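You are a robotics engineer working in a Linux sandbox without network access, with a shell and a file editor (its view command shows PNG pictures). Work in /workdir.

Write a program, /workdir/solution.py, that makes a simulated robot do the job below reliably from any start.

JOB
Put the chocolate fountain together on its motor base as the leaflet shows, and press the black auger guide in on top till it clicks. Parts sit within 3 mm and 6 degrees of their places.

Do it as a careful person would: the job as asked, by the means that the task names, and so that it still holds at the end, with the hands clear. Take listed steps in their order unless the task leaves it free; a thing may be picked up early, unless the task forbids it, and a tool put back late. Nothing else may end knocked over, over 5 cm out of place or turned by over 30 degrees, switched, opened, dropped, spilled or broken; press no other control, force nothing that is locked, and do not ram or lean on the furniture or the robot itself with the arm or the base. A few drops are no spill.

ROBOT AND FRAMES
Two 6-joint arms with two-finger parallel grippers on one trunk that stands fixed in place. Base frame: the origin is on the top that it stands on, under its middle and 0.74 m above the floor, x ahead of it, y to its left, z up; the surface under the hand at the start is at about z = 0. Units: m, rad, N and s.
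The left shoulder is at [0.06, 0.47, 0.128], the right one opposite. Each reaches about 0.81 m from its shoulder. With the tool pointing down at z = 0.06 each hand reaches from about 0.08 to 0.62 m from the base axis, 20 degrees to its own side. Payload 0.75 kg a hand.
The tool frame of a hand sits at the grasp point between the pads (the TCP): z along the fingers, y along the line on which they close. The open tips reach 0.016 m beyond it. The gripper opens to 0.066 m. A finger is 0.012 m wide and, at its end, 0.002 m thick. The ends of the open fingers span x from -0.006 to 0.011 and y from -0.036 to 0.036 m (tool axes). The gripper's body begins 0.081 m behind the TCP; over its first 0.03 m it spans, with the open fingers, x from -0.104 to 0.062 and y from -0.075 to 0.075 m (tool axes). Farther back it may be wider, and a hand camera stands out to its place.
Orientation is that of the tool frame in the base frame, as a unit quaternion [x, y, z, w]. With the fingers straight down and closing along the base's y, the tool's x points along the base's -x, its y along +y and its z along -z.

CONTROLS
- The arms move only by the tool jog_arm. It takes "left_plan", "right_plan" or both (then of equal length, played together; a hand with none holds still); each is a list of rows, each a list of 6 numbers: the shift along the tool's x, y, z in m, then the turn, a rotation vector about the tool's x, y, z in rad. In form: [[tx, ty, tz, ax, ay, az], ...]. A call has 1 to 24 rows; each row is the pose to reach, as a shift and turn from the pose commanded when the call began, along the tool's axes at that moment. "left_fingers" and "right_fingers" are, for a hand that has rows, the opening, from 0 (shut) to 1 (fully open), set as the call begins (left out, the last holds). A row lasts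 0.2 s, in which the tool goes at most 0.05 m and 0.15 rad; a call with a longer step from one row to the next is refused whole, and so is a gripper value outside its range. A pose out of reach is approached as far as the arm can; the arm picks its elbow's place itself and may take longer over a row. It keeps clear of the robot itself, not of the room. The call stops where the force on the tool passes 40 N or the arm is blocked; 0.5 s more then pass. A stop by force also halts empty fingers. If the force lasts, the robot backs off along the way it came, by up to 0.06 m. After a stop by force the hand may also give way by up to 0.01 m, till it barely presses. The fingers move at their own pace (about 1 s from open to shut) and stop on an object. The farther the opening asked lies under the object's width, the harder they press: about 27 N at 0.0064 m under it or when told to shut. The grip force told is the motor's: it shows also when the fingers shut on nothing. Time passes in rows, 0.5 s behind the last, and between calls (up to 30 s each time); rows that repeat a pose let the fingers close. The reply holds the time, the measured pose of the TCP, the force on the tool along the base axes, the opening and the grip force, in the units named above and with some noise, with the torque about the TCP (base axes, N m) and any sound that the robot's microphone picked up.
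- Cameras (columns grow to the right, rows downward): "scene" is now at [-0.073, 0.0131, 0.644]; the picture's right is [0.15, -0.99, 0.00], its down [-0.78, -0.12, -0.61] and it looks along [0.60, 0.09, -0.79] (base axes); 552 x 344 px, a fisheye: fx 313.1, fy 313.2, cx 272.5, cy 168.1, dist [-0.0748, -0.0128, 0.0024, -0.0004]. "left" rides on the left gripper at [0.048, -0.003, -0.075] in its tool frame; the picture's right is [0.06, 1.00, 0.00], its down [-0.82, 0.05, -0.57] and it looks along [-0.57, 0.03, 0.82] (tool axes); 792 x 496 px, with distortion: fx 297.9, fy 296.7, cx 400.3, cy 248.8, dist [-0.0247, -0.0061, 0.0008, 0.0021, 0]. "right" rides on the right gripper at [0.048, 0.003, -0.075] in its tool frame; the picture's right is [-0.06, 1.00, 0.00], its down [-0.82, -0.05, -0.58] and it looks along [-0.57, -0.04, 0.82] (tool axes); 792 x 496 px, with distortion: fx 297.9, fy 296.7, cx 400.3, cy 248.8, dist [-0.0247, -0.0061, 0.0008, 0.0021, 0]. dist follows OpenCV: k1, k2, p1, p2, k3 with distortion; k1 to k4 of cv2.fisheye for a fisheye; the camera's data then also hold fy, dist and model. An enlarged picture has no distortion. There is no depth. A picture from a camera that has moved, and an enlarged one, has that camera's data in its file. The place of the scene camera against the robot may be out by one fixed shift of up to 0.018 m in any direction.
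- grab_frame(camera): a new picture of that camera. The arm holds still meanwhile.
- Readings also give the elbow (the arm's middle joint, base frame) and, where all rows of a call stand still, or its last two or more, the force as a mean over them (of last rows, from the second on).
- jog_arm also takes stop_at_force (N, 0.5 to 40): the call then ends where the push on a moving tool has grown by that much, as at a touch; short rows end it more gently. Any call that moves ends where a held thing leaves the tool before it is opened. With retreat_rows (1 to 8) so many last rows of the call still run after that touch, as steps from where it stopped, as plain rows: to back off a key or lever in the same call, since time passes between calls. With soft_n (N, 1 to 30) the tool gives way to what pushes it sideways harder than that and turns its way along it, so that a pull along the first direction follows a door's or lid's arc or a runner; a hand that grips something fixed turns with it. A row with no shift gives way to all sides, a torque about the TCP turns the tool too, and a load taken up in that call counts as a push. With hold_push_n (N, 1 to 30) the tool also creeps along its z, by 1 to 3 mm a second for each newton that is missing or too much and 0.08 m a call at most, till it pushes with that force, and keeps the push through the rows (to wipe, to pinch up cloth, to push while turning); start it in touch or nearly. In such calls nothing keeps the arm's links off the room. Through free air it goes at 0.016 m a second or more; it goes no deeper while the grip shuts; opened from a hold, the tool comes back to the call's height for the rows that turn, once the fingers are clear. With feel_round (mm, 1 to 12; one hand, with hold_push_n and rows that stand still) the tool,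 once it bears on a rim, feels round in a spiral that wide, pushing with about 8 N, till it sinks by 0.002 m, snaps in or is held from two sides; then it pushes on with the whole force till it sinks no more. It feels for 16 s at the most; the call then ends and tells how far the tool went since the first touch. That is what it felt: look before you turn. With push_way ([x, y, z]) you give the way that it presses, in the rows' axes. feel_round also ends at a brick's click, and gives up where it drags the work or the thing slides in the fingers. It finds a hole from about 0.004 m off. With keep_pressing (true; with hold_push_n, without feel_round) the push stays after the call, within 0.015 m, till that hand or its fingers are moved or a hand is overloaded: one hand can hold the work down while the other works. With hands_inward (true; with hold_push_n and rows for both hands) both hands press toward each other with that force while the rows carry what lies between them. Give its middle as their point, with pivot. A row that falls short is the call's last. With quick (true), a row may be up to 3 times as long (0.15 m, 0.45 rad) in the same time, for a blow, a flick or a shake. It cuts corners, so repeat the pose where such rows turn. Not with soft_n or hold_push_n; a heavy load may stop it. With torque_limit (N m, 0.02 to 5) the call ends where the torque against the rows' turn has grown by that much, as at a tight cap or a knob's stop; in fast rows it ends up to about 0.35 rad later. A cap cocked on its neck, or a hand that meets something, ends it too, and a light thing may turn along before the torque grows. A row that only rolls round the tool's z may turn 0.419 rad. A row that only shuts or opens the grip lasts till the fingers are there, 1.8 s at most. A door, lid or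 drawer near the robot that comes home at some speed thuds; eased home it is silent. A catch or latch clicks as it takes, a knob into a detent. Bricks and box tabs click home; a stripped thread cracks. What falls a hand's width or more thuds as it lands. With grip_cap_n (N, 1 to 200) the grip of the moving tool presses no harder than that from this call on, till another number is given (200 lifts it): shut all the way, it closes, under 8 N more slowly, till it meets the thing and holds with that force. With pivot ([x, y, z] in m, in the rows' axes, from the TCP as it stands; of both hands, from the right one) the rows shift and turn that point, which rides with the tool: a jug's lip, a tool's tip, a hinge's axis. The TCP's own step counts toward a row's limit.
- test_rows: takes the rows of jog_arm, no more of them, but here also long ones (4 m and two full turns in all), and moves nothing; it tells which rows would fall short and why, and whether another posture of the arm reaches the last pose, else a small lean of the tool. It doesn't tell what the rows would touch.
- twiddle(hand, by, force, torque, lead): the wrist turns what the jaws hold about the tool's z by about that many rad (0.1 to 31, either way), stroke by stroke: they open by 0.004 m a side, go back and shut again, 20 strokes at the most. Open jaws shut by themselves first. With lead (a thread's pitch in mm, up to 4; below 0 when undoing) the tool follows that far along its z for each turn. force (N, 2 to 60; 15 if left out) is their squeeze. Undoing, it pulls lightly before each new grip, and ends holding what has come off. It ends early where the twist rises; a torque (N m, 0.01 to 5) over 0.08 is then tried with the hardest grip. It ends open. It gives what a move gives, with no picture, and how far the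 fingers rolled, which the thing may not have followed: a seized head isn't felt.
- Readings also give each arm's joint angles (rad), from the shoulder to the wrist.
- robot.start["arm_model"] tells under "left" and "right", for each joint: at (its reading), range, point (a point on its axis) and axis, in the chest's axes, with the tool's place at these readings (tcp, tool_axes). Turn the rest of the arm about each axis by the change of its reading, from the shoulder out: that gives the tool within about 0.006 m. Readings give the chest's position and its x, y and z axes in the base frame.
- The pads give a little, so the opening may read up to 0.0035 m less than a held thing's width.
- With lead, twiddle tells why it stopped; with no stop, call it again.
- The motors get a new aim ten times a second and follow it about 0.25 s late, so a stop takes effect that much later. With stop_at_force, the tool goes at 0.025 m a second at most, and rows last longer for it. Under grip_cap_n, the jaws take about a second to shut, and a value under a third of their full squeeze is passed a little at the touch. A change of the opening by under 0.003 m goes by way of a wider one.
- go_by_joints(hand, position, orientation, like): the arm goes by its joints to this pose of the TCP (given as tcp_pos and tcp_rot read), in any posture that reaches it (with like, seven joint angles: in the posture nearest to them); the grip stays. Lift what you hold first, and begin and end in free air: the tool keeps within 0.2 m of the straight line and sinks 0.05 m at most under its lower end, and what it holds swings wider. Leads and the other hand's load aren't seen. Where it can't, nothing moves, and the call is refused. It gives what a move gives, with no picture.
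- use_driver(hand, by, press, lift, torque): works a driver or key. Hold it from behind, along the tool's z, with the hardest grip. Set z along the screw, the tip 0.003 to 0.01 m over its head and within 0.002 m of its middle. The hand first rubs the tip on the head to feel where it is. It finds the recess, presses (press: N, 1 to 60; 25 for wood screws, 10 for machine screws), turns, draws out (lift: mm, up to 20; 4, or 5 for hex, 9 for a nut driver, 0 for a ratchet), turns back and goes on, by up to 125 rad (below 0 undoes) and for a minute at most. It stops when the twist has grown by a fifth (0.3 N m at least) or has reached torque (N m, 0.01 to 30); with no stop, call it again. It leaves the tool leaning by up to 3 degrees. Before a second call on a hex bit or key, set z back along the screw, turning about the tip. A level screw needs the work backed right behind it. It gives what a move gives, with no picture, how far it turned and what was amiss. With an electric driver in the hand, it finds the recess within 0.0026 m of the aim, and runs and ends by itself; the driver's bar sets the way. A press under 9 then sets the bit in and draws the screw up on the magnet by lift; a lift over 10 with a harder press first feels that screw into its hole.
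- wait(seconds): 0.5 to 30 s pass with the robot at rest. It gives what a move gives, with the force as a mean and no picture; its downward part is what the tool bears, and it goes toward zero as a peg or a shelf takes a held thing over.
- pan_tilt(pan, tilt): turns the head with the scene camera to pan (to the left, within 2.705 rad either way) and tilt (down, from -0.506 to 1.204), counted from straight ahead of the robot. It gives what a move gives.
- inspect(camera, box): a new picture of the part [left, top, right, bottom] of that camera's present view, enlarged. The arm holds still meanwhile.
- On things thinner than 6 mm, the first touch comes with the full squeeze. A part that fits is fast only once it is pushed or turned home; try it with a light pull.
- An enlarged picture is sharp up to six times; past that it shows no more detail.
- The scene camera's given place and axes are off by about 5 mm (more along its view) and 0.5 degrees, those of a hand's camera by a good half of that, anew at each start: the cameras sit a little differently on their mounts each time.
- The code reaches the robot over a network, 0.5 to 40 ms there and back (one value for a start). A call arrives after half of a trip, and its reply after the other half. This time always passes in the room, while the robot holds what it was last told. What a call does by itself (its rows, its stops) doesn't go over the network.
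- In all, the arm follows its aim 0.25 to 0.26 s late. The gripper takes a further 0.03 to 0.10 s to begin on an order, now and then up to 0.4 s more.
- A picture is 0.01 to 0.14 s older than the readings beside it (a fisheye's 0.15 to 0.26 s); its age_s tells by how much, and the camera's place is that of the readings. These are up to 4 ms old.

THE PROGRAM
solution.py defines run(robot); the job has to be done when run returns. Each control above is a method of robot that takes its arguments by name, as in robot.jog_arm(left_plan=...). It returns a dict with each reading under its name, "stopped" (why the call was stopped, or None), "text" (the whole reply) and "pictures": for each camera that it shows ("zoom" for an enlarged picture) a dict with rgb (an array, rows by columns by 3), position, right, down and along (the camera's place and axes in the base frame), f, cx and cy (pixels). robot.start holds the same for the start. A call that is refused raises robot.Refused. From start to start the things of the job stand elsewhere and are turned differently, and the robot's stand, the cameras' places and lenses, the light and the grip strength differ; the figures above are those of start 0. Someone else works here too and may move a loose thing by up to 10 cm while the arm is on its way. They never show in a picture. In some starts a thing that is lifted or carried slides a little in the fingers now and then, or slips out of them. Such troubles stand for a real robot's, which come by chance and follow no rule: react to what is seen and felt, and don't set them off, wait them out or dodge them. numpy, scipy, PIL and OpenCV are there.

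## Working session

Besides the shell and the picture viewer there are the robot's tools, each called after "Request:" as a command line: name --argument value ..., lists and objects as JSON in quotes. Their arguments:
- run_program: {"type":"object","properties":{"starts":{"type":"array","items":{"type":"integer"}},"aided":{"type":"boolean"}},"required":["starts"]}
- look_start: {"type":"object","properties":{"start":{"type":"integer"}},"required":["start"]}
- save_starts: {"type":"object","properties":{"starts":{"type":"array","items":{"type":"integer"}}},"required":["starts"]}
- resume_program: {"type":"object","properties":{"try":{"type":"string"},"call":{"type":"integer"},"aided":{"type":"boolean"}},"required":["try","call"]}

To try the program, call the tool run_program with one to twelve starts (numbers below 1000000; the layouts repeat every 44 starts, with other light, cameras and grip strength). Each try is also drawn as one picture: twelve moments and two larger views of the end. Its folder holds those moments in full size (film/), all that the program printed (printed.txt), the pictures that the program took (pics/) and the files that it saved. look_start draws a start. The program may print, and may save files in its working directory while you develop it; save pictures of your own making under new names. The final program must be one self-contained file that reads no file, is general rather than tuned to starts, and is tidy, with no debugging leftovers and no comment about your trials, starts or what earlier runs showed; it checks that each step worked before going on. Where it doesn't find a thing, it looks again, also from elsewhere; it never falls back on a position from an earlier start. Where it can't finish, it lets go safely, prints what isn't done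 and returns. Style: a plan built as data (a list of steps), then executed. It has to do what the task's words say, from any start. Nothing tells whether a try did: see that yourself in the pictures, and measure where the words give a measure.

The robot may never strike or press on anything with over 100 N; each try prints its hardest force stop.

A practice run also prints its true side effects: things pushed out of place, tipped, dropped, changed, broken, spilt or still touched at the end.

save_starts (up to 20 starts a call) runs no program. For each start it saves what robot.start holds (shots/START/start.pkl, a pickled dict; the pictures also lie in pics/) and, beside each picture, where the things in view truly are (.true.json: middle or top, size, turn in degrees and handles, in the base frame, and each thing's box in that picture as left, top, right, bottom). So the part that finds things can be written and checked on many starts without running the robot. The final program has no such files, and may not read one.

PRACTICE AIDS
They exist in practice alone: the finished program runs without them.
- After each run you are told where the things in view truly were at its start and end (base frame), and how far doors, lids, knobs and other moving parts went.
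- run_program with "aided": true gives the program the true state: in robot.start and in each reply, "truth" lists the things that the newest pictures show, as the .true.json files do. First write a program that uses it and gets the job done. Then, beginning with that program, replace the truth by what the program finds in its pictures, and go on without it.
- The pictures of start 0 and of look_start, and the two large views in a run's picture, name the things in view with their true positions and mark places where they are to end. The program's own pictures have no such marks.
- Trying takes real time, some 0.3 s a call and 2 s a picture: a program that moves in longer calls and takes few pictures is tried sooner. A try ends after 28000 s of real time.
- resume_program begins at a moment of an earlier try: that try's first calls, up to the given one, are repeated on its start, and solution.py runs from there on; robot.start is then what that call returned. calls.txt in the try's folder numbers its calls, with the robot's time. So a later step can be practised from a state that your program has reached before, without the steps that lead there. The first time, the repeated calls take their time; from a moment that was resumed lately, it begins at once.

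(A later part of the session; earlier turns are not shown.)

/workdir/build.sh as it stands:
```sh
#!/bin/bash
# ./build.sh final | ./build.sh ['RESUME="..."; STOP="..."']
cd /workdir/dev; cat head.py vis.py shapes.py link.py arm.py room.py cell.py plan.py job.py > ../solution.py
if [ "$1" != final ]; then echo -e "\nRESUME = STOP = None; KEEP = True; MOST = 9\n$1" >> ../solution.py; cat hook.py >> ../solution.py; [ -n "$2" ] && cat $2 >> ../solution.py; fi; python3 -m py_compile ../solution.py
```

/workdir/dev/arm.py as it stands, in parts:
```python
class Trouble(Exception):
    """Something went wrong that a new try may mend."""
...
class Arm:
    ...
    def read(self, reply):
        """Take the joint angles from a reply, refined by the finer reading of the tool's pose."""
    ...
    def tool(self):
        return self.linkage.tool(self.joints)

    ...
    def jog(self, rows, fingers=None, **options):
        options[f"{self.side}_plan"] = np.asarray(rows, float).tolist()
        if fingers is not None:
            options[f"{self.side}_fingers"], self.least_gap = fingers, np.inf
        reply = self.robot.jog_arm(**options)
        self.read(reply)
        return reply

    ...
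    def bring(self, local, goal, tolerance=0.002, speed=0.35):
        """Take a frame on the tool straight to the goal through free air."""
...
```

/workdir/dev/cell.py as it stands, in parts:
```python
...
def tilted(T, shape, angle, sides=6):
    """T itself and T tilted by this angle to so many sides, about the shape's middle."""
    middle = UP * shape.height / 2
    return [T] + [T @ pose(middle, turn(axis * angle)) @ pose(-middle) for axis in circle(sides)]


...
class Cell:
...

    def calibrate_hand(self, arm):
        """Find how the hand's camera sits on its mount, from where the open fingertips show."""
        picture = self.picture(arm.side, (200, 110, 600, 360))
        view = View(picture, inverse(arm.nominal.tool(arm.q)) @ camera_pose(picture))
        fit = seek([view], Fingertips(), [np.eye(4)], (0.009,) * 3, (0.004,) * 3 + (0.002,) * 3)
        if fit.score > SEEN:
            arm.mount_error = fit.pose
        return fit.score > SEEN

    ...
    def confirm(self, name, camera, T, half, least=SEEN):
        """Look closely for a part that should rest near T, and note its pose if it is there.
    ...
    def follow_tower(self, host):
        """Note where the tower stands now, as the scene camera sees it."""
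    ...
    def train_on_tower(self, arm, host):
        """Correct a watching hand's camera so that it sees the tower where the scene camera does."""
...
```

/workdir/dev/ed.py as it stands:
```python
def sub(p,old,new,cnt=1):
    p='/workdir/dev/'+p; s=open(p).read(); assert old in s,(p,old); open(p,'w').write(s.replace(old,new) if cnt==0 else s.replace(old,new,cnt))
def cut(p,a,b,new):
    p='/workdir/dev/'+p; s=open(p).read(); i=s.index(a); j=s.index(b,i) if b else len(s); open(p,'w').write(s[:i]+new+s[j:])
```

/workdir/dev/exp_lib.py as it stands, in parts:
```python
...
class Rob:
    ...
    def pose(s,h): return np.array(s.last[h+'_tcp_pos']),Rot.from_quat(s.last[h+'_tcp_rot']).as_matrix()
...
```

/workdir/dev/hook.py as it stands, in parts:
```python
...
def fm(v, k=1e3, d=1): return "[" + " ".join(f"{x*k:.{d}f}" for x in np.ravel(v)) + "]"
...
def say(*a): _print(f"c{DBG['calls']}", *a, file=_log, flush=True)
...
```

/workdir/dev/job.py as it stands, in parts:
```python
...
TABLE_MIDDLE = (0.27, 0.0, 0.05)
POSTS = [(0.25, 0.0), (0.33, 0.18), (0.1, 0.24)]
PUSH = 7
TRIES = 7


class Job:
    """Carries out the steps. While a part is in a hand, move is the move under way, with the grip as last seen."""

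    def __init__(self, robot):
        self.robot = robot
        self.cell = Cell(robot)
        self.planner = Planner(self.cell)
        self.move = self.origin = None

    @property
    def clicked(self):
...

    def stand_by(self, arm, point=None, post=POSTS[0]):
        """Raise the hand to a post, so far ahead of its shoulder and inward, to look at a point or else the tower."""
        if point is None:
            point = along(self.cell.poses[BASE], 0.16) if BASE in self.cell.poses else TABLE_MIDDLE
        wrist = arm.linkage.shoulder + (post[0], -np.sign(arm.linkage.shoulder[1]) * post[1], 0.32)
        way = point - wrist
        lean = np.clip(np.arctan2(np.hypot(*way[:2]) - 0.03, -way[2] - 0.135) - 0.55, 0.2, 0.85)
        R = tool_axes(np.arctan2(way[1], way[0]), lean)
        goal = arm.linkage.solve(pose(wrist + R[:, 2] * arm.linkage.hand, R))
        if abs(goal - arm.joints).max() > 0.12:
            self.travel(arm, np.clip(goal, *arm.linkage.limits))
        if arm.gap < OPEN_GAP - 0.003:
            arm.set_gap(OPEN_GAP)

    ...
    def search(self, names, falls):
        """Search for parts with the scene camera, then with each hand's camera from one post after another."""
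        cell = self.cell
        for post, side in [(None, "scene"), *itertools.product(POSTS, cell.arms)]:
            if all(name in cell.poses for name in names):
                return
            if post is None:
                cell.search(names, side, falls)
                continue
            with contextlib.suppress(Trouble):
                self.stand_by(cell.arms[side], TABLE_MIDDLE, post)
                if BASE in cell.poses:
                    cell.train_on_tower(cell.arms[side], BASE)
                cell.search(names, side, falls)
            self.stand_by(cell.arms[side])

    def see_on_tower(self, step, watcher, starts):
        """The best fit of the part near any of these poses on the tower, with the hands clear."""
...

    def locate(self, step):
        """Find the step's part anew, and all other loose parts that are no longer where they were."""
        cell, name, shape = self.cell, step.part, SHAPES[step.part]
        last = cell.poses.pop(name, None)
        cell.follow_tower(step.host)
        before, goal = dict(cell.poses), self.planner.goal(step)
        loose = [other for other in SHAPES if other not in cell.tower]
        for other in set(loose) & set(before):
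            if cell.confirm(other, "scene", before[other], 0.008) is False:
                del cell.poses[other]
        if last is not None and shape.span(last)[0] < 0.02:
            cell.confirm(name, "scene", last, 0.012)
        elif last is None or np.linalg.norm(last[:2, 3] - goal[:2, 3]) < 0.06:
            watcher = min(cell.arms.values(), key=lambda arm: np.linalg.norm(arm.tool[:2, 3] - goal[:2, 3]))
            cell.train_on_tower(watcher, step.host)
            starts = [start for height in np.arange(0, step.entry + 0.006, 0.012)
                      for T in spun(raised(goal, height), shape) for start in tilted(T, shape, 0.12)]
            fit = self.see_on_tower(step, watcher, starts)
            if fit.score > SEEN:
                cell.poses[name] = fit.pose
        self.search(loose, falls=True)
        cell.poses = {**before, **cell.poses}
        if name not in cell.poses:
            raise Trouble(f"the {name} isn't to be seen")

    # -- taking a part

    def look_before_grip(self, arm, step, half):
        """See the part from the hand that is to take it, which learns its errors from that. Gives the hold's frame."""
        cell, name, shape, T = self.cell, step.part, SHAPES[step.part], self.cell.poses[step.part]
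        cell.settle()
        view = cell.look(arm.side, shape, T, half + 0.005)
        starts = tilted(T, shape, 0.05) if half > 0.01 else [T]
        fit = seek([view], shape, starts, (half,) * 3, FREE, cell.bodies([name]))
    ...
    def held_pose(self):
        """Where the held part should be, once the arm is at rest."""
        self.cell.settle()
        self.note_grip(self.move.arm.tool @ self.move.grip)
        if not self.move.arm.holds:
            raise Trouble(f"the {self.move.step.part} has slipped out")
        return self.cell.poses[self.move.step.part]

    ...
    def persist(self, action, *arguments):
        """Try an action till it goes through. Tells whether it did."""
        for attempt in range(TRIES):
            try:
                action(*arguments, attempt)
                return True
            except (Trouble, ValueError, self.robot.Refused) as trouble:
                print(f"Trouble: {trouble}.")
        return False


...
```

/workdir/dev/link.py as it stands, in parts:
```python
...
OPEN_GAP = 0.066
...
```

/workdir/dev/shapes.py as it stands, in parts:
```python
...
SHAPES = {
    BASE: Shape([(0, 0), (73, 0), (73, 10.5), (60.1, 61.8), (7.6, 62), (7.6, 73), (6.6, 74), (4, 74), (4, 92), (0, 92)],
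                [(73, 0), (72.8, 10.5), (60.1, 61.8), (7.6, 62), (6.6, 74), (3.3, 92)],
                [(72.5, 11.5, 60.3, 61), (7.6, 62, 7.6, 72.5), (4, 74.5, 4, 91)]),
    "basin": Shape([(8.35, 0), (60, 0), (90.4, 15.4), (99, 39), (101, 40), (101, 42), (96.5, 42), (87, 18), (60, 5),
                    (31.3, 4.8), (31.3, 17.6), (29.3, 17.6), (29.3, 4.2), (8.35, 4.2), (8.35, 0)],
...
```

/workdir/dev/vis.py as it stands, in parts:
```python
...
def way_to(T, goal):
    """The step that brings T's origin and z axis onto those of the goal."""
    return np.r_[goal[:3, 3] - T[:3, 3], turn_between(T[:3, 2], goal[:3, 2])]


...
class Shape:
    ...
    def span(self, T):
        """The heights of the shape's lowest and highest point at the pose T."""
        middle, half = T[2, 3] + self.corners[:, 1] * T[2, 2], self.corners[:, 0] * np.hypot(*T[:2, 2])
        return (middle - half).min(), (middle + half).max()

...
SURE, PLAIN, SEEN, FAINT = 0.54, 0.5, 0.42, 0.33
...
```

View /workdir/runs/065_start81/film.png

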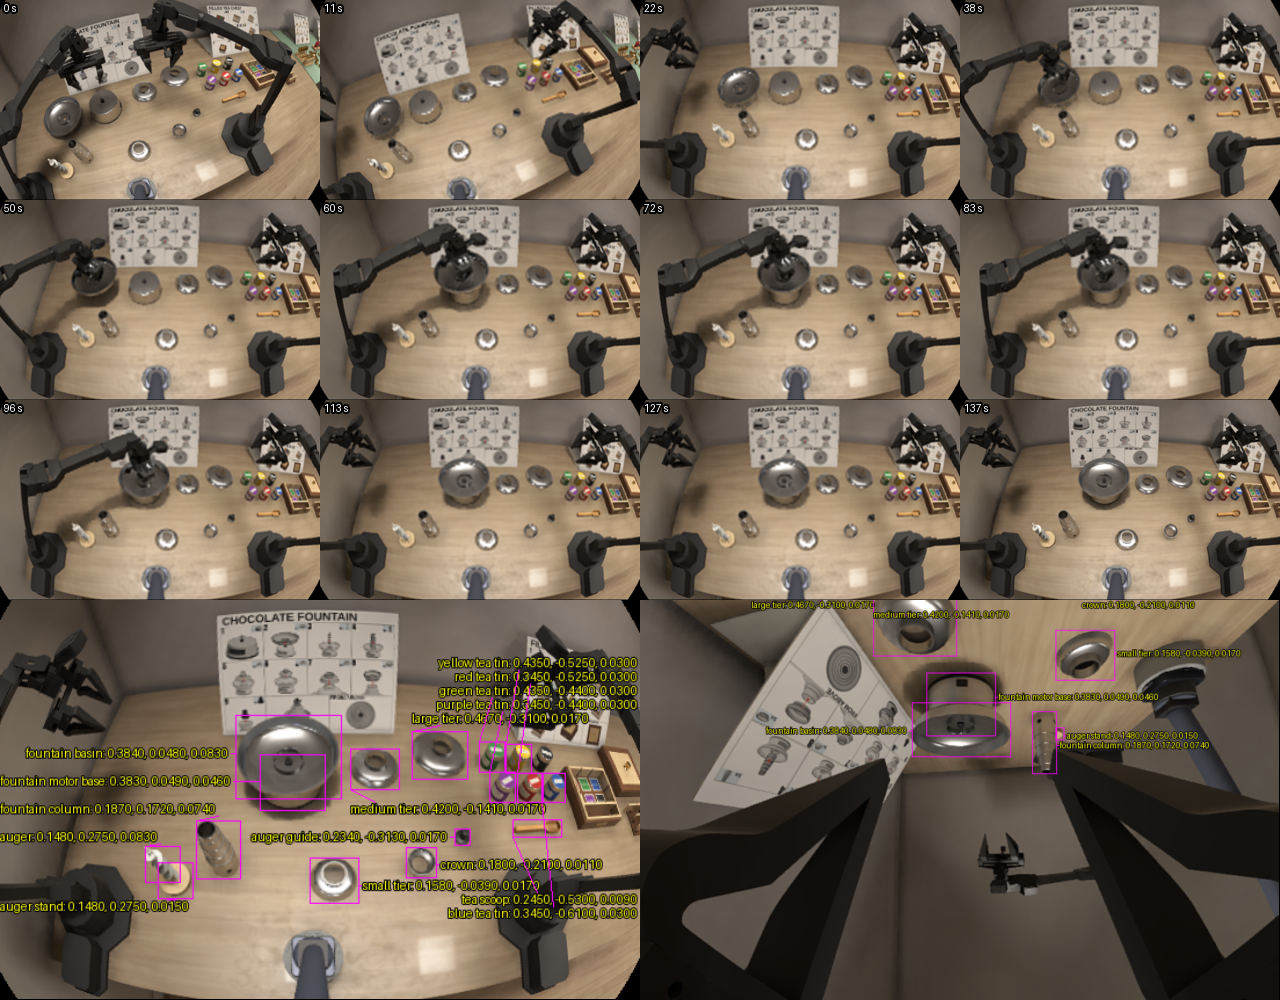

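```bash
cd /workdir/dev && cat hook.py drop.py lib.py t3.py t4.py ed.py; cat ../sum.py | head -40
```

```text
# ================================================================ DEBUG (not in the final program)
import pickle, os, sys, time, traceback, io
TRUE = {'motor base': 'fountain motor base', 'basin': 'fountain basin', 'column': 'fountain column'}
DBG = dict(truth={}, n=0, calls=0, job=None, step=None, t0=time.time())
def fm(v, k=1e3, d=1): return "[" + " ".join(f"{x*k:.{d}f}" for x in np.ravel(v)) + "]"
if isinstance(RESUME, dict): RESUME = '/workdir/runs/' + RESUME[int(re.search(r'start(\d+)', os.getcwd())[1])] + '.pkl'
_log = open("dbg.txt", "w")
_print = print
def say(*a): _print(f"c{DBG['calls']}", *a, file=_log, flush=True)
def _overlay(view, shape, T, others):
    im = cv2.cvtColor(np.uint8(view.rgb), cv2.COLOR_RGB2BGR)
    for u in view.project(outline(view, shape, T, others, 7)[0]): cv2.circle(im, tuple(int(x) for x in np.round(u * 16)), 14, (0, 0, 255), -1, cv2.LINE_AA, 4)
    return im
def _seat(fit, shape):
    job, step = DBG['job'], DBG['step']
    txt = " SEAT " + fm(-way_to(fit.pose, job.planner.goal(step))[:5], d=1)
    a, b = (DBG['truth'].get(TRUE.get(k, k)) for k in (step.part, step.host))
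    if a and b:
        mid = apply(fit.pose, UP * shape.height / 2) - apply(job.cell.poses[step.host], UP * SHAPES[step.host].height / 2)
        txt += " ERR " + fm(mid - (np.array(a['centre']) - b['centre'])) + f" tilt {a['tilt']}"
    return txt + " A " + ' '.join(DBG.pop('anch', []))
_blend = blend
def blend(views, shape, T, prior, sigma, others):
    fit = _blend(views, shape, T, prior, sigma, others)
    say(f"#{DBG['n']} {sys._getframe(1).f_code.co_name} {DBG['step'].part} score {fit.score:.2f} n{fit.count} moved {fm(way_to(prior, fit.pose)[:5])} sd {fm(np.sqrt(np.diag(fit.spread))[:3])}" + _seat(fit, shape))
    return fit
_seek = seek
def seek(views, shape, starts, half, sigma, others=()):
    t = time.process_time(); fit = _seek(views, shape, starts, half, sigma, others); DBG['n'] += 1
    name = next((k for k, s in SHAPES.items() if s is shape), type(shape).__name__); who = sys._getframe(1).f_code.co_name
    txt = f"#{DBG['n']} {who} {name} score {fit.score:.2f} n{fit.count} moved {fm(way_to(starts[len(starts) // 2 * (len(starts) == 41)], fit.pose)[:5])}"
    job, step = DBG['job'], DBG['step']
    if who == 'see_on_tower': txt += _seat(fit, shape)
    if who == 'confirm': txt += ' at ' + fm(along(fit.pose, shape.height / 2), d=0) + ' tilt %.0f' % np.degrees(np.arccos(np.clip(fit.pose[2, 2], -1, 1)))
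    if who not in ('anchor', 'sight'): say(txt)
    os.makedirs("dbg", exist_ok=True)
    for k, v in enumerate(views): cv2.imwrite(f"dbg/{DBG['n']:03d}_{k}.jpg", _overlay(v, shape, fit.pose, others))
    if KEEP:
        pickle.dump(dict(name=name, who=who, pics=[(cv2.imencode('.png', np.uint8(v.rgb))[1], v.f, v.cx, v.cy, v.camera) for v in views], starts=starts, half=half, sigma=sigma, pose=fit.pose, score=fit.score,
                         truth=DBG['truth'], poses=job and job.cell.poses, tower=job and job.cell.tower, raw=[getattr(v, 'raw', v.camera) for v in views], others=[(next((k for k, s in SHAPES.items() if s is o), None) or o.balls, T) for o, T in others]), open(f"dbg/{DBG['n']:03d}.pkl", "wb"))
    return fit
_cands = Cell.candidates
def candidates(self, view, name, starts, step=0.003):
    t = time.process_time(); fits = _cands(self, view, name, starts, step); DBG['n'] += 1; h = SHAPES[name].height / 2
    say(f"#{DBG['n']} candidates {name} {len(starts)} {time.process_time() - t:.0f}s", ' '.join(f"{f.score:.2f}{fm(along(f.pose, h)[:2], d=0)}{np.degrees(np.arccos(np.clip(f.pose[2, 2], -1, 1))):.0f}" for f in fits[:4]), 'true', (DBG['truth'].get(TRUE.get(name, name)) or {}).get('centre'))
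    os.makedirs("dbg", exist_ok=True)
    if fits and len(starts) > 3:
        cv2.imwrite(f"dbg/{DBG['n']:03d}_0.jpg", _overlay(view, SHAPES[name], fits[0].pose, []))
        pickle.dump(dict(name=name, who='candidates', pics=[(cv2.imencode('.png', np.uint8(view.rgb))[1], view.f, view.cx, view.cy, view.camera)], truth=DBG['truth'], poses=self.poses, tower=self.tower, others=[(next((k for k, s in SHAPES.items() if s is o), None) or o.balls, T) for o, T in self.bodies([name])]), open(f"dbg/{DBG['n']:03d}.pkl", "wb"))
    return fits
Cell.candidates = candidates
class Counted:
    def __init__(s, robot): s.robot = robot; s.start = robot.start; s.Refused = robot.Refused
    def __getattr__(s, name):
        def call(**k):
            try: r = getattr(s.robot, name)(**k)
            except s.Refused as e: DBG['calls'] += 1; say("STOPPED refused", name, str(e)[:150]); raise
            DBG['calls'] += 1; DBG['last'] = r
            for t in r.get('truth') or []:
                old = DBG['truth'].get(t['name']); DBG['truth'][t['name']] = t; job = DBG['job']
                mine = job and job.move and TRUE.get(job.move.step.part, job.move.step.part) == t['name']
                if old and not mine and (np.linalg.norm(np.subtract(old['centre'], t['centre'])) > 0.004 or abs(old['tilt'] - t['tilt']) > 3): say("MOVED", t['name'], old['centre'], t['centre'], 'tilt', t['tilt'])
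            if r.get('stopped'): say("STOPPED", name, r['stopped'].replace('; the commanded pose is now the measured one', ''))
            for line in r['text'].split('\n'):
                if any(w in line.lower() for w in ('sound', 'click', 'thud', 'heard', 'felt', 'out of reach', 'leant', 'touched', 'struck', 'hit ')): say("TEXT", line[:300])
            return r
        return call
def _wrap(cls, name, after):
    old = getattr(cls, name)
    def new(self, *a, **k):
        c = DBG['calls']; r = old(self, *a, **k); after(self, r, DBG['calls'] - c, *a, **k); return r
    setattr(cls, name, new)
_wrap(Arm, 'go', lambda s, r, n, path, *a, **k: sys._getframe(2).f_code.co_name not in ('gauge',) and say(" ", s.side, sys._getframe(2).f_code.co_name, "miss", fm(way_to(s.tool, s.linkage.tool(path[-1]))[:5]), "F", fm(s.force, 1), "gap", fm(s.gap)))
_wrap(Arm, 'gauge', lambda s, r, n: say('  gauge', n, fm(s.slack), 'q', fm(s.q, 1, 2), 'lead', fm(s.lead)))
_aim_at = Arm.aim_at
def aim_at(self, q):
    b, F, t = self.tool, self.force, DBG.get('last', {}).get('time', 0); _aim_at(self, q); say('  aim_at', sys._getframe(1).f_code.co_name, 'moved', fm(way_to(b, self.tool)[:3]), 'F', fm(F, 1), fm(self.force, 1), 'dt %.1f' % (DBG['last']['time'] - t))
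Arm.aim_at = aim_at
_wrap(Arm, 'press', lambda s, r, n, *a, **k: say("  press", a, k or '', "F", fm(s.force, 1), "gap", fm(s.gap), "z %.1f" % (s.tool[2, 3] * 1e3)))
_wrap(Arm, 'play', lambda s, r, n, *a: sys._getframe(2).f_code.co_name == 'press_to_click' and say('  bear F', fm(s.force, 1), 'pads', fm(apply(s.tool, PADS)), 'gap', fm(s.gap)))
_wrap(Arm, 'set_gap', lambda s, r, n, o: say("  fingers", s.side, "%.3f" % o, "gap", fm(s.gap)))
_approach = Job.approach
def approach(self, r):
    say("move", r.step.part, f"{r.cost:.2f}", r.arm.side, fm(r.start, 1, 2), fm(r.end, 1, 2), fm(r.way, d=0), 'lean %.0f' % np.degrees(np.arctan2(-r.grip[0, 2], -r.grip[2, 2]))); _approach(self, r)
Job.approach = approach
_wrap(Job, 'note_grip', lambda s, r, n, T: sys._getframe(2).f_code.co_name == 'check_grip' and say('  pads at', fm(apply(inverse(s.move.grip), PADS)), 'up %.3f' % T[2, 2]))
_anchor = Cell.anchor
def anchor(self, view, host, half=0.0):
    b = view.raw = view.camera; r = _anchor(self, view, host, half); T = DBG['job'].planner.goal(DBG['step'])
    DBG.setdefault('anch', []).append(fm(way_to(T, view.camera @ inverse(b) @ T)[:3]) if r else 'no'); return r
Cell.anchor = anchor
_settle = Cell.settle
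def settle(self):
    b = {h: a.tool for h, a in self.arms.items()}; _settle(self)
    d = {h: way_to(b[h], a.tool)[:3] for h, a in self.arms.items()}
    if max(abs(x).max() for x in d.values()) > 0.0008: say("  creep", *[fm(x) for x in d.values()])
Cell.settle = settle
def _dump(job, tag):
    st = dict(arms={h: {k: v for k, v in a.__dict__.items() if k not in ('robot', 'nominal', 'linkage')} | dict(shoulder=a.linkage.shoulder) for h, a in job.cell.arms.items()},
              cell={k: v for k, v in job.cell.__dict__.items() if k not in ('robot', 'arms', 'first_edges')}, origin=job.origin,
              move=job.move and dict(job.move._asdict(), arm=job.move.arm.side, step=job.move.step._asdict()),
              start=job.robot.start, dbg=dict(n=DBG['n'], calls=DBG['calls'], truth=DBG['truth']), done=tag, attempt=DBG['attempt'])
    os.path.exists('edges.npy') or np.save('edges.npy', np.float16(job.cell.first_edges))
    pickle.dump(st, open(f"state_{DBG['calls']}.pkl", "wb")); say("=====", tag, f"state_{DBG['calls']} real {time.time()-DBG['t0']:.0f}s cpu {time.process_time():.0f}s", {h: fm(a.offsets, d=0) for h, a in job.cell.arms.items()})
_put_on = Job.put_on
def put_on(self, step, attempt):
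    if step.part in self.cell.tower: return
    if attempt < DBG.get('skip', 0): raise Trouble('(resumed)')
    DBG['skip'] = 0; DBG['step'], DBG['attempt'] = step, attempt; _dump(self, 'again' if attempt else step.part)
    if STOP == step.part or attempt > MOST: raise SystemExit
    return _put_on(self, step, attempt)
Job.put_on = put_on
def print(*a):
    if 'resumed' not in a[0]: _print(*a); say("TROUBLE", *a)
_init, _prepare = Job.__init__, Job.prepare
def init(self, robot):
    robot = Counted(robot); st = None
    if RESUME: st = pickle.load(open(RESUME, 'rb')); now = robot.start; robot.start = st['start']
    _init(self, robot); DBG['job'] = self
    if st:
        self.cell.__dict__.update(st['cell']); DBG.update(st['dbg']); self.origin = st['origin']; DBG['skip'] = st['attempt']; self.cell.first_edges = np.float32(np.load(os.path.dirname(RESUME) + '/edges.npy')); m = st['move']
        self.move = m and Move(**dict(m, arm=self.cell.arms[m['arm']], step=Step(**m['step'])))
        for h, a in self.cell.arms.items(): a.linkage.shoulder = st['arms'][h].pop('shoulder'); a.__dict__.update(st['arms'][h]); a.__dict__.pop('held_width', None)
Job.__init__ = init
Job.prepare = lambda self, attempt: None if RESUME else _prepare(self, attempt)
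_run = run
def run(robot):
    try: _run(robot)
    except SystemExit: pass
    except Exception: say('Traceback', ' / '.join(l.strip() for l in traceback.format_exc().split('\n') if l.startswith('  File') or not l.startswith(' ')).replace('File "solution.py", ', '')); print('EXC')
    say("END", f"real {time.time()-DBG['t0']:.0f}s")

# forced drops, to practise the recovery
_start = int(re.search(r'start(\d+)', os.getcwd())[1]); _drops = list(DROPS.get(_start, [])) if not RESUME else []
_go = Arm.go
def go(self, path, speed=1.0):
    job, who = DBG['job'], sys._getframe(1).f_code.co_name
    if job.move and job.move.arm is self and _drops and _drops[0][0] == job.move.step.part:
        _, phase, x = _drops[0]
        if who == ('travel' if phase == 'carry' else 'pick'):
            rows = self.paced(path, speed); k = len(rows) if phase == 'tilt' else max(1, int(len(rows) * x)); _go(self, list(rows[:k]), speed)
            if phase == 'tilt':
                goals = [self.tool @ pose(PADS, about(1, a)) @ pose(-PADS) for a in np.linspace(0, x, 8)]; q = self.linkage.solve(np.array(goals))
                lo, hi = self.linkage.limits; ok = np.cumprod(((q > lo) & (q < hi)).all(1)).astype(bool); _go(self, list(q[ok]), 0.5)
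            say('MOVED DROP', _drops.pop(0), fm(apply(self.tool, PADS), d=0), 'tilt %.0f' % np.degrees(tilt_of(self.tool @ job.move.grip)))
            self.jog(np.zeros((3, 6)), min(1, (self.gap + 0.025) / OPEN_GAP)); self.jog(np.zeros((2, 6)), 0.0); self.least_gap = np.inf
            raise Trouble('dropped')
    return _go(self, path, speed) if who == 'gauge' else _named[who](self, path, speed) if who in _named else _go(self, path, speed)
_named = {}
for _n in ('travel', 'pick', 'bring', 'land', 'approach', 'rise', 'put_back'):
    exec(f"def {_n}_(s, p, v): return _go(s, p, v)\n_named['{_n}'] = {_n}_")
Arm.go = go
_find = Cell.find
def find(self, name, camera, view, starts):
    _find(self, name, camera, view, starts)
    if name in ('crown', 'auger guide', 'column') and len(starts) == 1:
        keep = dict(self.poses); rivals = [f for f in _cands(self, view, name, starts) if name not in keep or np.linalg.norm(f.pose[:2, 3] - keep[name][:2, 3]) > 0.05]
        if rivals: say('RIVAL', name, '%.2f' % rivals[0].score); self.confirm(name, camera, upright(rivals[0].pose), 0.008); self.poses = keep
Cell.find = find
import os
for _f in ('head','vis','shapes','link','arm','room','cell','plan','job','tools'):
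    exec(open('/workdir/dev/%s.py'%_f).read())
exec(open('/workdir/dev/lib.py').read())
import json,sys
from PIL import Image
def pic(run,n):
    d=json.load(open(f'/workdir/runs/{run}/pics/{n:03d}_zoom.json')); d['rgb']=np.array(Image.open(f'/workdir/runs/{run}/pics/{n:03d}_zoom.png').convert('RGB')); return d
if __name__=='__main__':
    run='024_start11'
    print({k:v for k,v in pic(run,11).items() if k!='rgb'})
    P=joined([pic(run,n) for n in range(11,17)],800)
    Image.fromarray(np.uint8(P['rgb'])).save('/workdir/v/a.png'); print(P['rgb'].shape)
exec(open('/workdir/dev/t3.py').read().split("if __name__")[0])
import glob
def cell_of(run):
    f=sorted(glob.glob(f'/workdir/runs/{run}/state_*.pkl'),key=lambda f:int(f.split('_')[-1][:-4]))[0]
    st=pickle.load(open(f,'rb'))
    class R: start=st['start']
    c=Cell(R); c.__dict__.update(st['cell'])
    for h,a in c.arms.items(): st['arms'][h].pop('shoulder'); a.__dict__.update(st['arms'][h])
    return c
if __name__=='__main__':
  for d in sorted(glob.glob('/workdir/runs/02[04]*')):
    run=d.split('/')[-1]; c=cell_of(run)
    v=c.view('scene',joined([pic(run,n) for n in range(11,17)],800))
    true=dict(c.poses); out=[]
    if 'column' not in true: true['column']=pose([0.462,0.204,0])
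    c.poses={k:true[k] for k in ('basin',BASE)}
    for name in sorted(SHAPES,key=lambda n:-SHAPES[n].radius):
        if name in c.poses or name=='auger': continue
        C=c.candidates(v,name)
        good=[s for s,T in C if np.linalg.norm(T[:2,3]-true[name][:2,3])<0.01]; bad=[s for s,T in C if np.linalg.norm(T[:2,3]-true[name][:2,3])>=0.01]
        out.append('%s %.2f/%.2f'%(name[:7],max(good,default=0),max(bad,default=0)))
        c.poses[name]=true[name]
    print(run,' | '.join(out))
def sub(p,old,new,cnt=1):
    p='/workdir/dev/'+p; s=open(p).read(); assert old in s,(p,old); open(p,'w').write(s.replace(old,new) if cnt==0 else s.replace(old,new,cnt))
def cut(p,a,b,new):
    p='/workdir/dev/'+p; s=open(p).read(); i=s.index(a); j=s.index(b,i) if b else len(s); open(p,'w').write(s[:i]+new+s[j:])
#!/usr/bin/env python3
import sys,glob,re
pre=sys.argv[1] if len(sys.argv)>1 else sorted(glob.glob('/workdir/runs/*'))[-1].split('/')[-1][:3]
dirs=[d for d in sorted(glob.glob('/workdir/runs/*')) if d.split('/')[-1][:3]>=pre and (len(sys.argv)<3 or d.split('/')[-1][:3]<=sys.argv[2])]
for d in dirs:
    try: L=open(d+'/dbg.txt').read().split('\n')
    except OSError: continue
    out=[]; notes=[]; cur=None
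    for l in L:
        if '=====' in l:
            m=re.match(r'c(\d+) ===== (.*) state',l); cur=dict(n=m[2].split()[-1][:5] if 'tier' not in m[2] else m[2][:5],c=int(m[1]),p=0,f=0,seat='',side='',low=1); out.append(cur)
        elif cur:
            if ' move ' in l: cur['side']+='L' if ' left ' in l else 'R'
            if re.search(r'press \([47],',l): cur['p']+=1; cur['f']+='feel' in l
            m=re.search(r'(sight|check_grip|look_before_grip|see_on_tower) .* score ([\d.]+)',l)
            if m: cur['low']=min(cur['low'],float(m[2]))
            m=re.search(r'see_on_tower .*SEAT \[(\S+) (\S+) (\S+) (\S+) (\S+)\]',l)
            if m: v=[float(x) for x in m.groups()]; cur['seat']='%.1f/%.1f/%.0f'%((v[0]**2+v[1]**2)**.5,v[2],(v[3]**2+v[4]**2)**.5)
        if any(w in l for w in ('TROUBLE','Traceback','TEXT','END','MOVED')) or ('STOPPED' in l and 'sank and bears' not in l): notes.append(l[:260])
    print(d.split('/')[-1],' | '.join(f"{c['n']} {c['side']} p{c['p']}{'f%d'%c['f'] if c['f'] else ''} {c['low']:.2f} {c['seat']}" for c in out))
    for n in notes: print('     ',n)
```

```bash
cd /workdir/runs/065_start81 && ls pics/*.png | sed -n 48,80p | tr '\n' ' '; cat pics/$(ls pics | grep json | sed -n 70p)
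```

```text
pics/121_zoom.png pics/122_zoom.png pics/123_zoom.png pics/124_zoom.png pics/125_zoom.png pics/126_zoom.png pics/128_zoom.png pics/129_zoom.png pics/131_zoom.png pics/132_zoom.png pics/133_zoom.png pics/134_zoom.png pics/135_zoom.png pics/136_zoom.png pics/137_zoom.png pics/138_zoom.png pics/140_zoom.png pics/141_zoom.png pics/143_zoom.png pics/144_zoom.png pics/146_zoom.png pics/147_zoom.png pics/148_zoom.png pics/149_zoom.png pics/150_zoom.png pics/151_zoom.png pics/152_zoom.png pics/153_zoom.png pics/154_zoom.png pics/155_zoom.png pics/158_zoom.png pics/159_zoom.png pics/161_zoom.png {"position": [-0.0788, 0.0, 0.6366], "right": [0.0, -1.0, 0.0], "down": [-0.842, 0.0, -0.5396], "along": [0.5396, 0.0, -0.842], "f": 1850.8, "cx": -309.6, "cy": -99.4, "age_s": 0.165}
```

```bash
cd /workdir/dev && cat > /tmp/e.py <<'EOF'
exec(open('ed.py').read())
cut('job.py', '    def locate(self, step):', '    # -- taking a part', '''    def find_on_tower(self, step):
        """Look for the part in its seat or caught above it, and note its pose if it is there."""
        cell, shape, goal = self.cell, SHAPES[step.part], self.planner.goal(step)
        watcher = min(cell.arms.values(), key=lambda arm: np.linalg.norm(arm.tool[:2, 3] - goal[:2, 3]))
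        starts = [start for height in np.arange(0, step.entry + 0.006, 0.012)
                  for T in spun(raised(goal, height), shape) for start in tilted(T, shape, 0.12)]
        with cell.supposing({step.part: goal}):
            cell.train_on_tower(watcher, step.host)
            fit = self.see_on_tower(step, watcher, starts)
        if fit.score > SEEN:
            cell.poses[step.part] = fit.pose

    def locate(self, step):
        """Find the step's part anew, and all other loose parts that are no longer where they were."""
        cell, name, goal = self.cell, step.part, self.planner.goal(step)
        last = cell.poses.pop(name, None)
        on_table = last is not None and SHAPES[name].span(last)[0] < 0.02
        with cell.supposing({} if on_table else {name: goal}):
            cell.follow_tower(step.host)
        before = dict(cell.poses)
        loose = [other for other in SHAPES if other not in cell.tower]
        for other in set(loose) & set(before):
            if cell.confirm(other, "scene", before[other], 0.008) is False:
                del cell.poses[other]
        if on_table:
            cell.confirm(name, "scene", last, 0.012)
        elif last is None or np.linalg.norm(last[:2, 3] - goal[:2, 3]) < 0.06:
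            self.find_on_tower(step)
        self.search(loose, falls=True)
        cell.poses = {**before, **cell.poses}
        if name not in cell.poses:
            raise Trouble(f"the {name} isn't to be seen")

''')
sub('cell.py', '    def calibrate_hand(self, arm):', '''    @contextlib.contextmanager
    def supposing(self, poses):
        """Reckon for a while with parts at these poses, where they would hide something of the others."""
        self.poses.update(poses)
        try:
            yield
        finally:
            for name in poses:
                del self.poses[name]

    def calibrate_hand(self, arm):''')
sub('job.py', 'POSTS = [(0.25, 0.0), (0.33, 0.18), (0.1, 0.24)]\nPUSH = 7\nTRIES = 7\n', '''PUSH = 7
# Where a hand is raised to look, so far ahead of its shoulder and inward: in a search, and in each try at a step.
SEARCH_POSTS = [(0.25, 0.0), (0.33, 0.18), (0.1, 0.24)]
WATCH_POSTS = [(ahead, 0.0) for ahead in (0.25, 0.25, 0.19, 0.25, 0.31, 0.25, 0.19)]
TRIES = len(WATCH_POSTS)
''')
sub('job.py', '        self.move = self.origin = None\n', '        self.move = self.origin = None\n        self.post = WATCH_POSTS[0]\n')
sub('job.py', '''post=POSTS[0]):
        """Raise the hand to a post, so far ahead of its shoulder and inward, to look at a point or else the tower."""
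''', '''post=None):
        """Raise the hand to a post, to look at a point or else the tower."""
        ahead, inward = post or self.post
''')
sub('job.py', '(post[0], -np.sign(arm.linkage.shoulder[1]) * post[1], 0.32)', '(ahead, -np.sign(arm.linkage.shoulder[1]) * inward, 0.32)')
sub('job.py', 'itertools.product(POSTS, cell.arms)', 'itertools.product(SEARCH_POSTS, cell.arms)')
sub('job.py', '''        """Try an action till it goes through. Tells whether it did."""
        for attempt in range(TRIES):
''', '''        """Try an action till it goes through. Tells whether it did."""
        for attempt, post in enumerate(WATCH_POSTS):
            self.post = post
''')
sub('job.py', 'TRIES = len(WATCH_POSTS)\n', '')
EOF
python /tmp/e.py && grep -n "POSTS\|TRIES" *.py | grep -v old | head -20
cat > drop2.py <<'EOF'

# forced drops over the tower: DROPS={start:[(part, 'above'|'lined', dx, dy)]}
_start = int(re.search(r'start(\d+)', os.getcwd())[1]); _drops = list(DROPS.get(_start, [])) if not RESUME else []
def _drop(job, phase):
    if _drops and _drops[0][0] == job.move.step.part and _drops[0][1] == phase:
        d = _drops.pop(0); arm = job.move.arm
        if d[2] or d[3]:
            arm.bring(job.move.grip, pose([d[2] / 1e3, d[3] / 1e3, 0]) @ arm.tool @ job.move.grip, 0.002)
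        say('MOVED DROP', d, fm(way_to(job.planner.goal(job.move.step), arm.tool @ job.move.grip)[:5], d=0))
        arm.jog(np.zeros((3, 6)), min(1, (arm.gap + 0.025) / OPEN_GAP)); arm.least_gap = np.inf
        job.held_pose()
_seat_, _line_up = Job.seat, Job.line_up
def seat(self): _drop(self, 'above'); _seat_(self)
def line_up(self, height): _line_up(self, height); _drop(self, 'lined')
Job.seat, Job.line_up = seat, line_up
EOF
cd .. && ./build.sh 'MOST=4; KEEP=True; STOP="column"; DROPS={81:[("basin","lined",0,0)]}' drop2.py && echo ok
```

```text
job.py:9:SEARCH_POSTS = [(0.25, 0.0), (0.33, 0.18), (0.1, 0.24)]
job.py:10:WATCH_POSTS = [(ahead, 0.0) for ahead in (0.25, 0.25, 0.19, 0.25, 0.31, 0.25, 0.19)]
job.py:21:        self.post = WATCH_POSTS[0]
job.py:72:        for post, side in [(None, "scene"), *itertools.product(SEARCH_POSTS, cell.arms)]:
job.py:421:        for attempt, post in enumerate(WATCH_POSTS):
ok
```

Request:
run_program --starts '[81]' --aided true

```text
start 81: the program ran to its end; ended at 155 s after 150 calls; force stops 0; side effects: none; picture: runs/066_start81/film.png
truly, at the start (base frame, m): fountain motor base middle [0.383, 0.048, 0.046], turned 169.0 degrees; fountain basin middle [0.394, 0.257, 0.021], turned -92.0 degrees; auger middle [0.148, 0.275, 0.083], turned -110.0 degrees; fountain column middle [0.187, 0.172, 0.074], turned 33.0 degrees; large tier middle [0.467, -0.31, 0.017], turned -98.0 degrees; medium tier middle [0.42, -0.141, 0.017], turned -102.0 degrees; small tier middle [0.158, -0.039, 0.017], turned 24.0 degrees; crown middle [0.18, -0.21, 0.011], turned -143.0 degrees; auger guide middle [0.234, -0.313, 0.017], turned 156.0 degrees; leaflet middle [0.619, 0.01, 0.133], turned -90.0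 degrees; purple tea tin middle [0.345, -0.44, 0.03], turned -65.0 degrees; auger stand middle [0.148, 0.275, 0.015], turned -110.0 degrees; green tea tin middle [0.435, -0.44, 0.03], turned -92.0 degrees; red tea tin middle [0.345, -0.525, 0.03], turned -74.0 degrees; tea scoop middle [0.245, -0.53, 0.009], turned -90.0 degrees; yellow tea tin middle [0.435, -0.525, 0.03], turned -101.0 degrees
truly, at the end (base frame, m): fountain motor base middle [0.383, 0.048, 0.046], turned 169.0 degrees; fountain basin middle [0.384, 0.049, 0.083], turned -123.0 degrees; auger middle [0.384, 0.049, 0.145], turned -9.0 degrees; fountain column middle [0.187, 0.172, 0.074], turned 33.0 degrees; large tier middle [0.467, -0.31, 0.017], turned -98.0 degrees; medium tier middle [0.42, -0.141, 0.017], turned -102.0 degrees; small tier middle [0.158, -0.039, 0.017], turned 24.0 degrees; crown middle [0.18, -0.21, 0.011], turned -143.0 degrees; auger guide middle [0.234, -0.313, 0.017], turned 156.0 degrees; purple tea tin middle [0.345, -0.44, 0.03], turned -65.0 degrees; green tea tin middle [0.435, -0.44, 0.03], turned -92.0 degrees; red tea tin middle [0.345, -0.525, 0.03], turned -74.0 degrees; auger stand middle [0.148, 0.274, 0.015], turned -110.0 degrees; yellow tea tin middle [0.435, -0.525, 0.03], turned -101.0 degrees; tea scoop middle [0.245, -0.53, 0.009], turned -90.0 degrees; blue tea tin middle [0.345, -0.61, 0.03], turned -83.0 degrees
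Trouble: the basin has slipped out.
```

```bash
cd /workdir; grep -n -A32 "DROP" runs/066_start81/dbg.txt | cut -c1-210
```

```text
64:c70 MOVED DROP ('basin', 'lined', 0, 0) [-0 -0 33 3 -2]
65-c72 TROUBLE Trouble: the basin has slipped out.
66-c72 ===== again state_72 real 155s cpu 12s {'left': '[-1 -1 13 -23 -41 -8]', 'right': '[3 -2 2 57 -6 -55]'}
67-c74   left rise miss [-0.8 -2.7 -6.6 0.9 6.4] F [-9.8 10.8 -5.8] gap [65.9]
68-c75   left travel miss [1.6 -0.5 -6.9 1.8 20.6] F [6.1 -2.1 4.1] gap [65.9]
69-c76 #41 follow_tower Stack score 0.57 n197 moved [0.7 0.4 -0.0 1.5 -1.3]
70-c77 #42 confirm auger score 0.74 n336 moved [-0.1 -0.2 0.7 1.2 7.4] at [137 280 84] tilt 0
71-c78 #43 confirm auger stand score 0.88 n147 moved [-0.0 -0.0 -1.4 -0.5 0.5] at [137 281 5] tilt 0
72-c79 #44 confirm crown score 0.84 n382 moved [0.0 -0.0 -0.3 0.2 1.7] at [173 -205 10] tilt 0
73-c79 #45 confirm crown score 0.39 n353 moved [3.6 -4.0 0.6 0.1 0.3] at [176 -209 11] tilt 180
74-c80 #46 confirm auger guide score 0.68 n135 moved [-0.1 0.0 0.5 0.0 0.1] at [227 -307 18] tilt 0
75-c80 #47 confirm auger guide score 0.43 n118 moved [-6.8 6.8 -0.6 0.1 0.2] at [220 -300 16] tilt 180
76-c81 #48 confirm small tier score 0.95 n374 moved [-0.0 -0.0 0.1 -0.4 3.7] at [149 -34 17] tilt 0
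77-c81 #49 confirm small tier score 0.34 n279 moved [6.0 -1.3 1.1 1.0 -0.6] at [155 -35 18] tilt 180
78-c82 #50 confirm medium tier score 0.80 n333 moved [-0.0 0.0 -2.3 -0.1 3.2] at [412 -134 14] tilt 0
79-c82 #51 confirm medium tier score 0.25 n267 moved [-2.0 0.5 0.3 0.0 -0.3] at [410 -133 17] tilt 180
80-c83 #52 confirm column score 0.78 n714 moved [0.3 0.2 1.2 2.4 4.9] at [176 177 75] tilt 0
81-c84 #53 confirm large tier score 0.70 n316 moved [0.0 -0.0 -1.9 -0.5 2.6] at [459 -302 15] tilt 0
82-c84 #54 confirm large tier score 0.22 n257 moved [-1.5 0.6 -0.1 0.2 0.6] at [457 -301 16] tilt 180
83-c86 #55 train_on_tower Stack score 0.64 n147 moved [0.4 -8.2 -4.3 -1.8 -22.1]
84-c87 #56 train_on_tower Stack score 0.59 n195 moved [-0.1 1.6 3.4 -17.7 -5.1]
85-c90 #57 see_on_tower basin score 0.53 n1277 moved [-0.8 0.5 -0.1 11.0 3.3] SEAT [-0.8 0.5 -0.1 11.0 3.3] ERR [-1.7 -0.7 -0.1] tilt 0 A [-0.3 0.0 0.7] [0.0 0.1 0.3]
86-c90 #57 see_on_tower basin score 0.70 n1288 moved [0.8 -0.3 -1.0 -3.6 0.7] sd [0.5 0.5 0.7] SEAT [0.0 0.2 -1.1 7.4 4.0] ERR [-0.9 -1.0 -1.1] tilt 0 A 
87-c90 ===== auger state_90 real 188s cpu 17s {'left': '[-2 4 -7 -6 -26 -56]', 'right': '[3 -2 2 57 -6 -55]'}
88-c91 #58 follow_tower Stack score 0.60 n829 moved [-1.1 0.3 0.1 2.0 1.8]
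89-c93 #59 train_on_tower Stack score 0.66 n683 moved [0.0 -1.9 0.5 1.9 -0.0]
90-c94 #60 train_on_tower Stack score 0.64 n830 moved [0.0 1.3 -0.3 1.5 0.3]
91-c94 move auger 1.32 left [-0.52 -0.27 2.11 -0.67 1.81 2.20] [-0.95 0.07 1.53 0.13 0.71 -0.18] [0 0 60] lean 48
92-c95   left travel miss [-2.0 1.8 0.4 -1.2 -8.9] F [0.6 -0.9 2.7] gap [65.9]
93-c96   aim_at gauge moved [-0.3 0.0 -0.7] F [0.6 -0.9 2.7] [1.9 0.0 2.6] dt 0.8
94-c98   gauge 3 [5.4 8.2 7.4 2.3 1.1 3.1] q [-0.53 -0.25 2.11 -0.67 1.83 2.25] lead [0.1 -5.8 -4.7 -6.4 -0.3 3.4]
95-c100 #61 look_before_grip auger score 0.70 n96 moved [2.0 -1.7 1.0 -14.1 23.2]
96-c101   fingers left 0.036 gap [36.0]
```

```bash
cd /workdir && ./build.sh 'MOST=4; KEEP=True; A,L="above","lined"; DROPS={30:[("basin",A,0,0),("auger",L,0,0),("large tier",L,0,0)],31:[("basin",A,4,0),("column",L,0,0),("crown",L,0,0)],32:[("basin",L,3,3),("auger",A,0,0),("auger guide",L,0,0)],33:[("basin",L,6,0),("medium tier",A,0,0),("crown",A,0,0)],35:[("basin",A,0,10),("small tier",L,4,0)],36:[("basin",L,0,0),("column",A,0,0),("auger guide",A,0,0)],37:[("auger",L,4,0),("large tier",A,5,0)],38:[("column",L,5,0),("crown",L,4,0)],39:[("basin",A,20,0)],40:[("small tier",A,0,0),("auger guide",L,3,0)]}' drop2.py && echo ok; df -h /workdir | tail -1
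```

```text
ok
/dev/vda        252G   17G   65G  21% /
```

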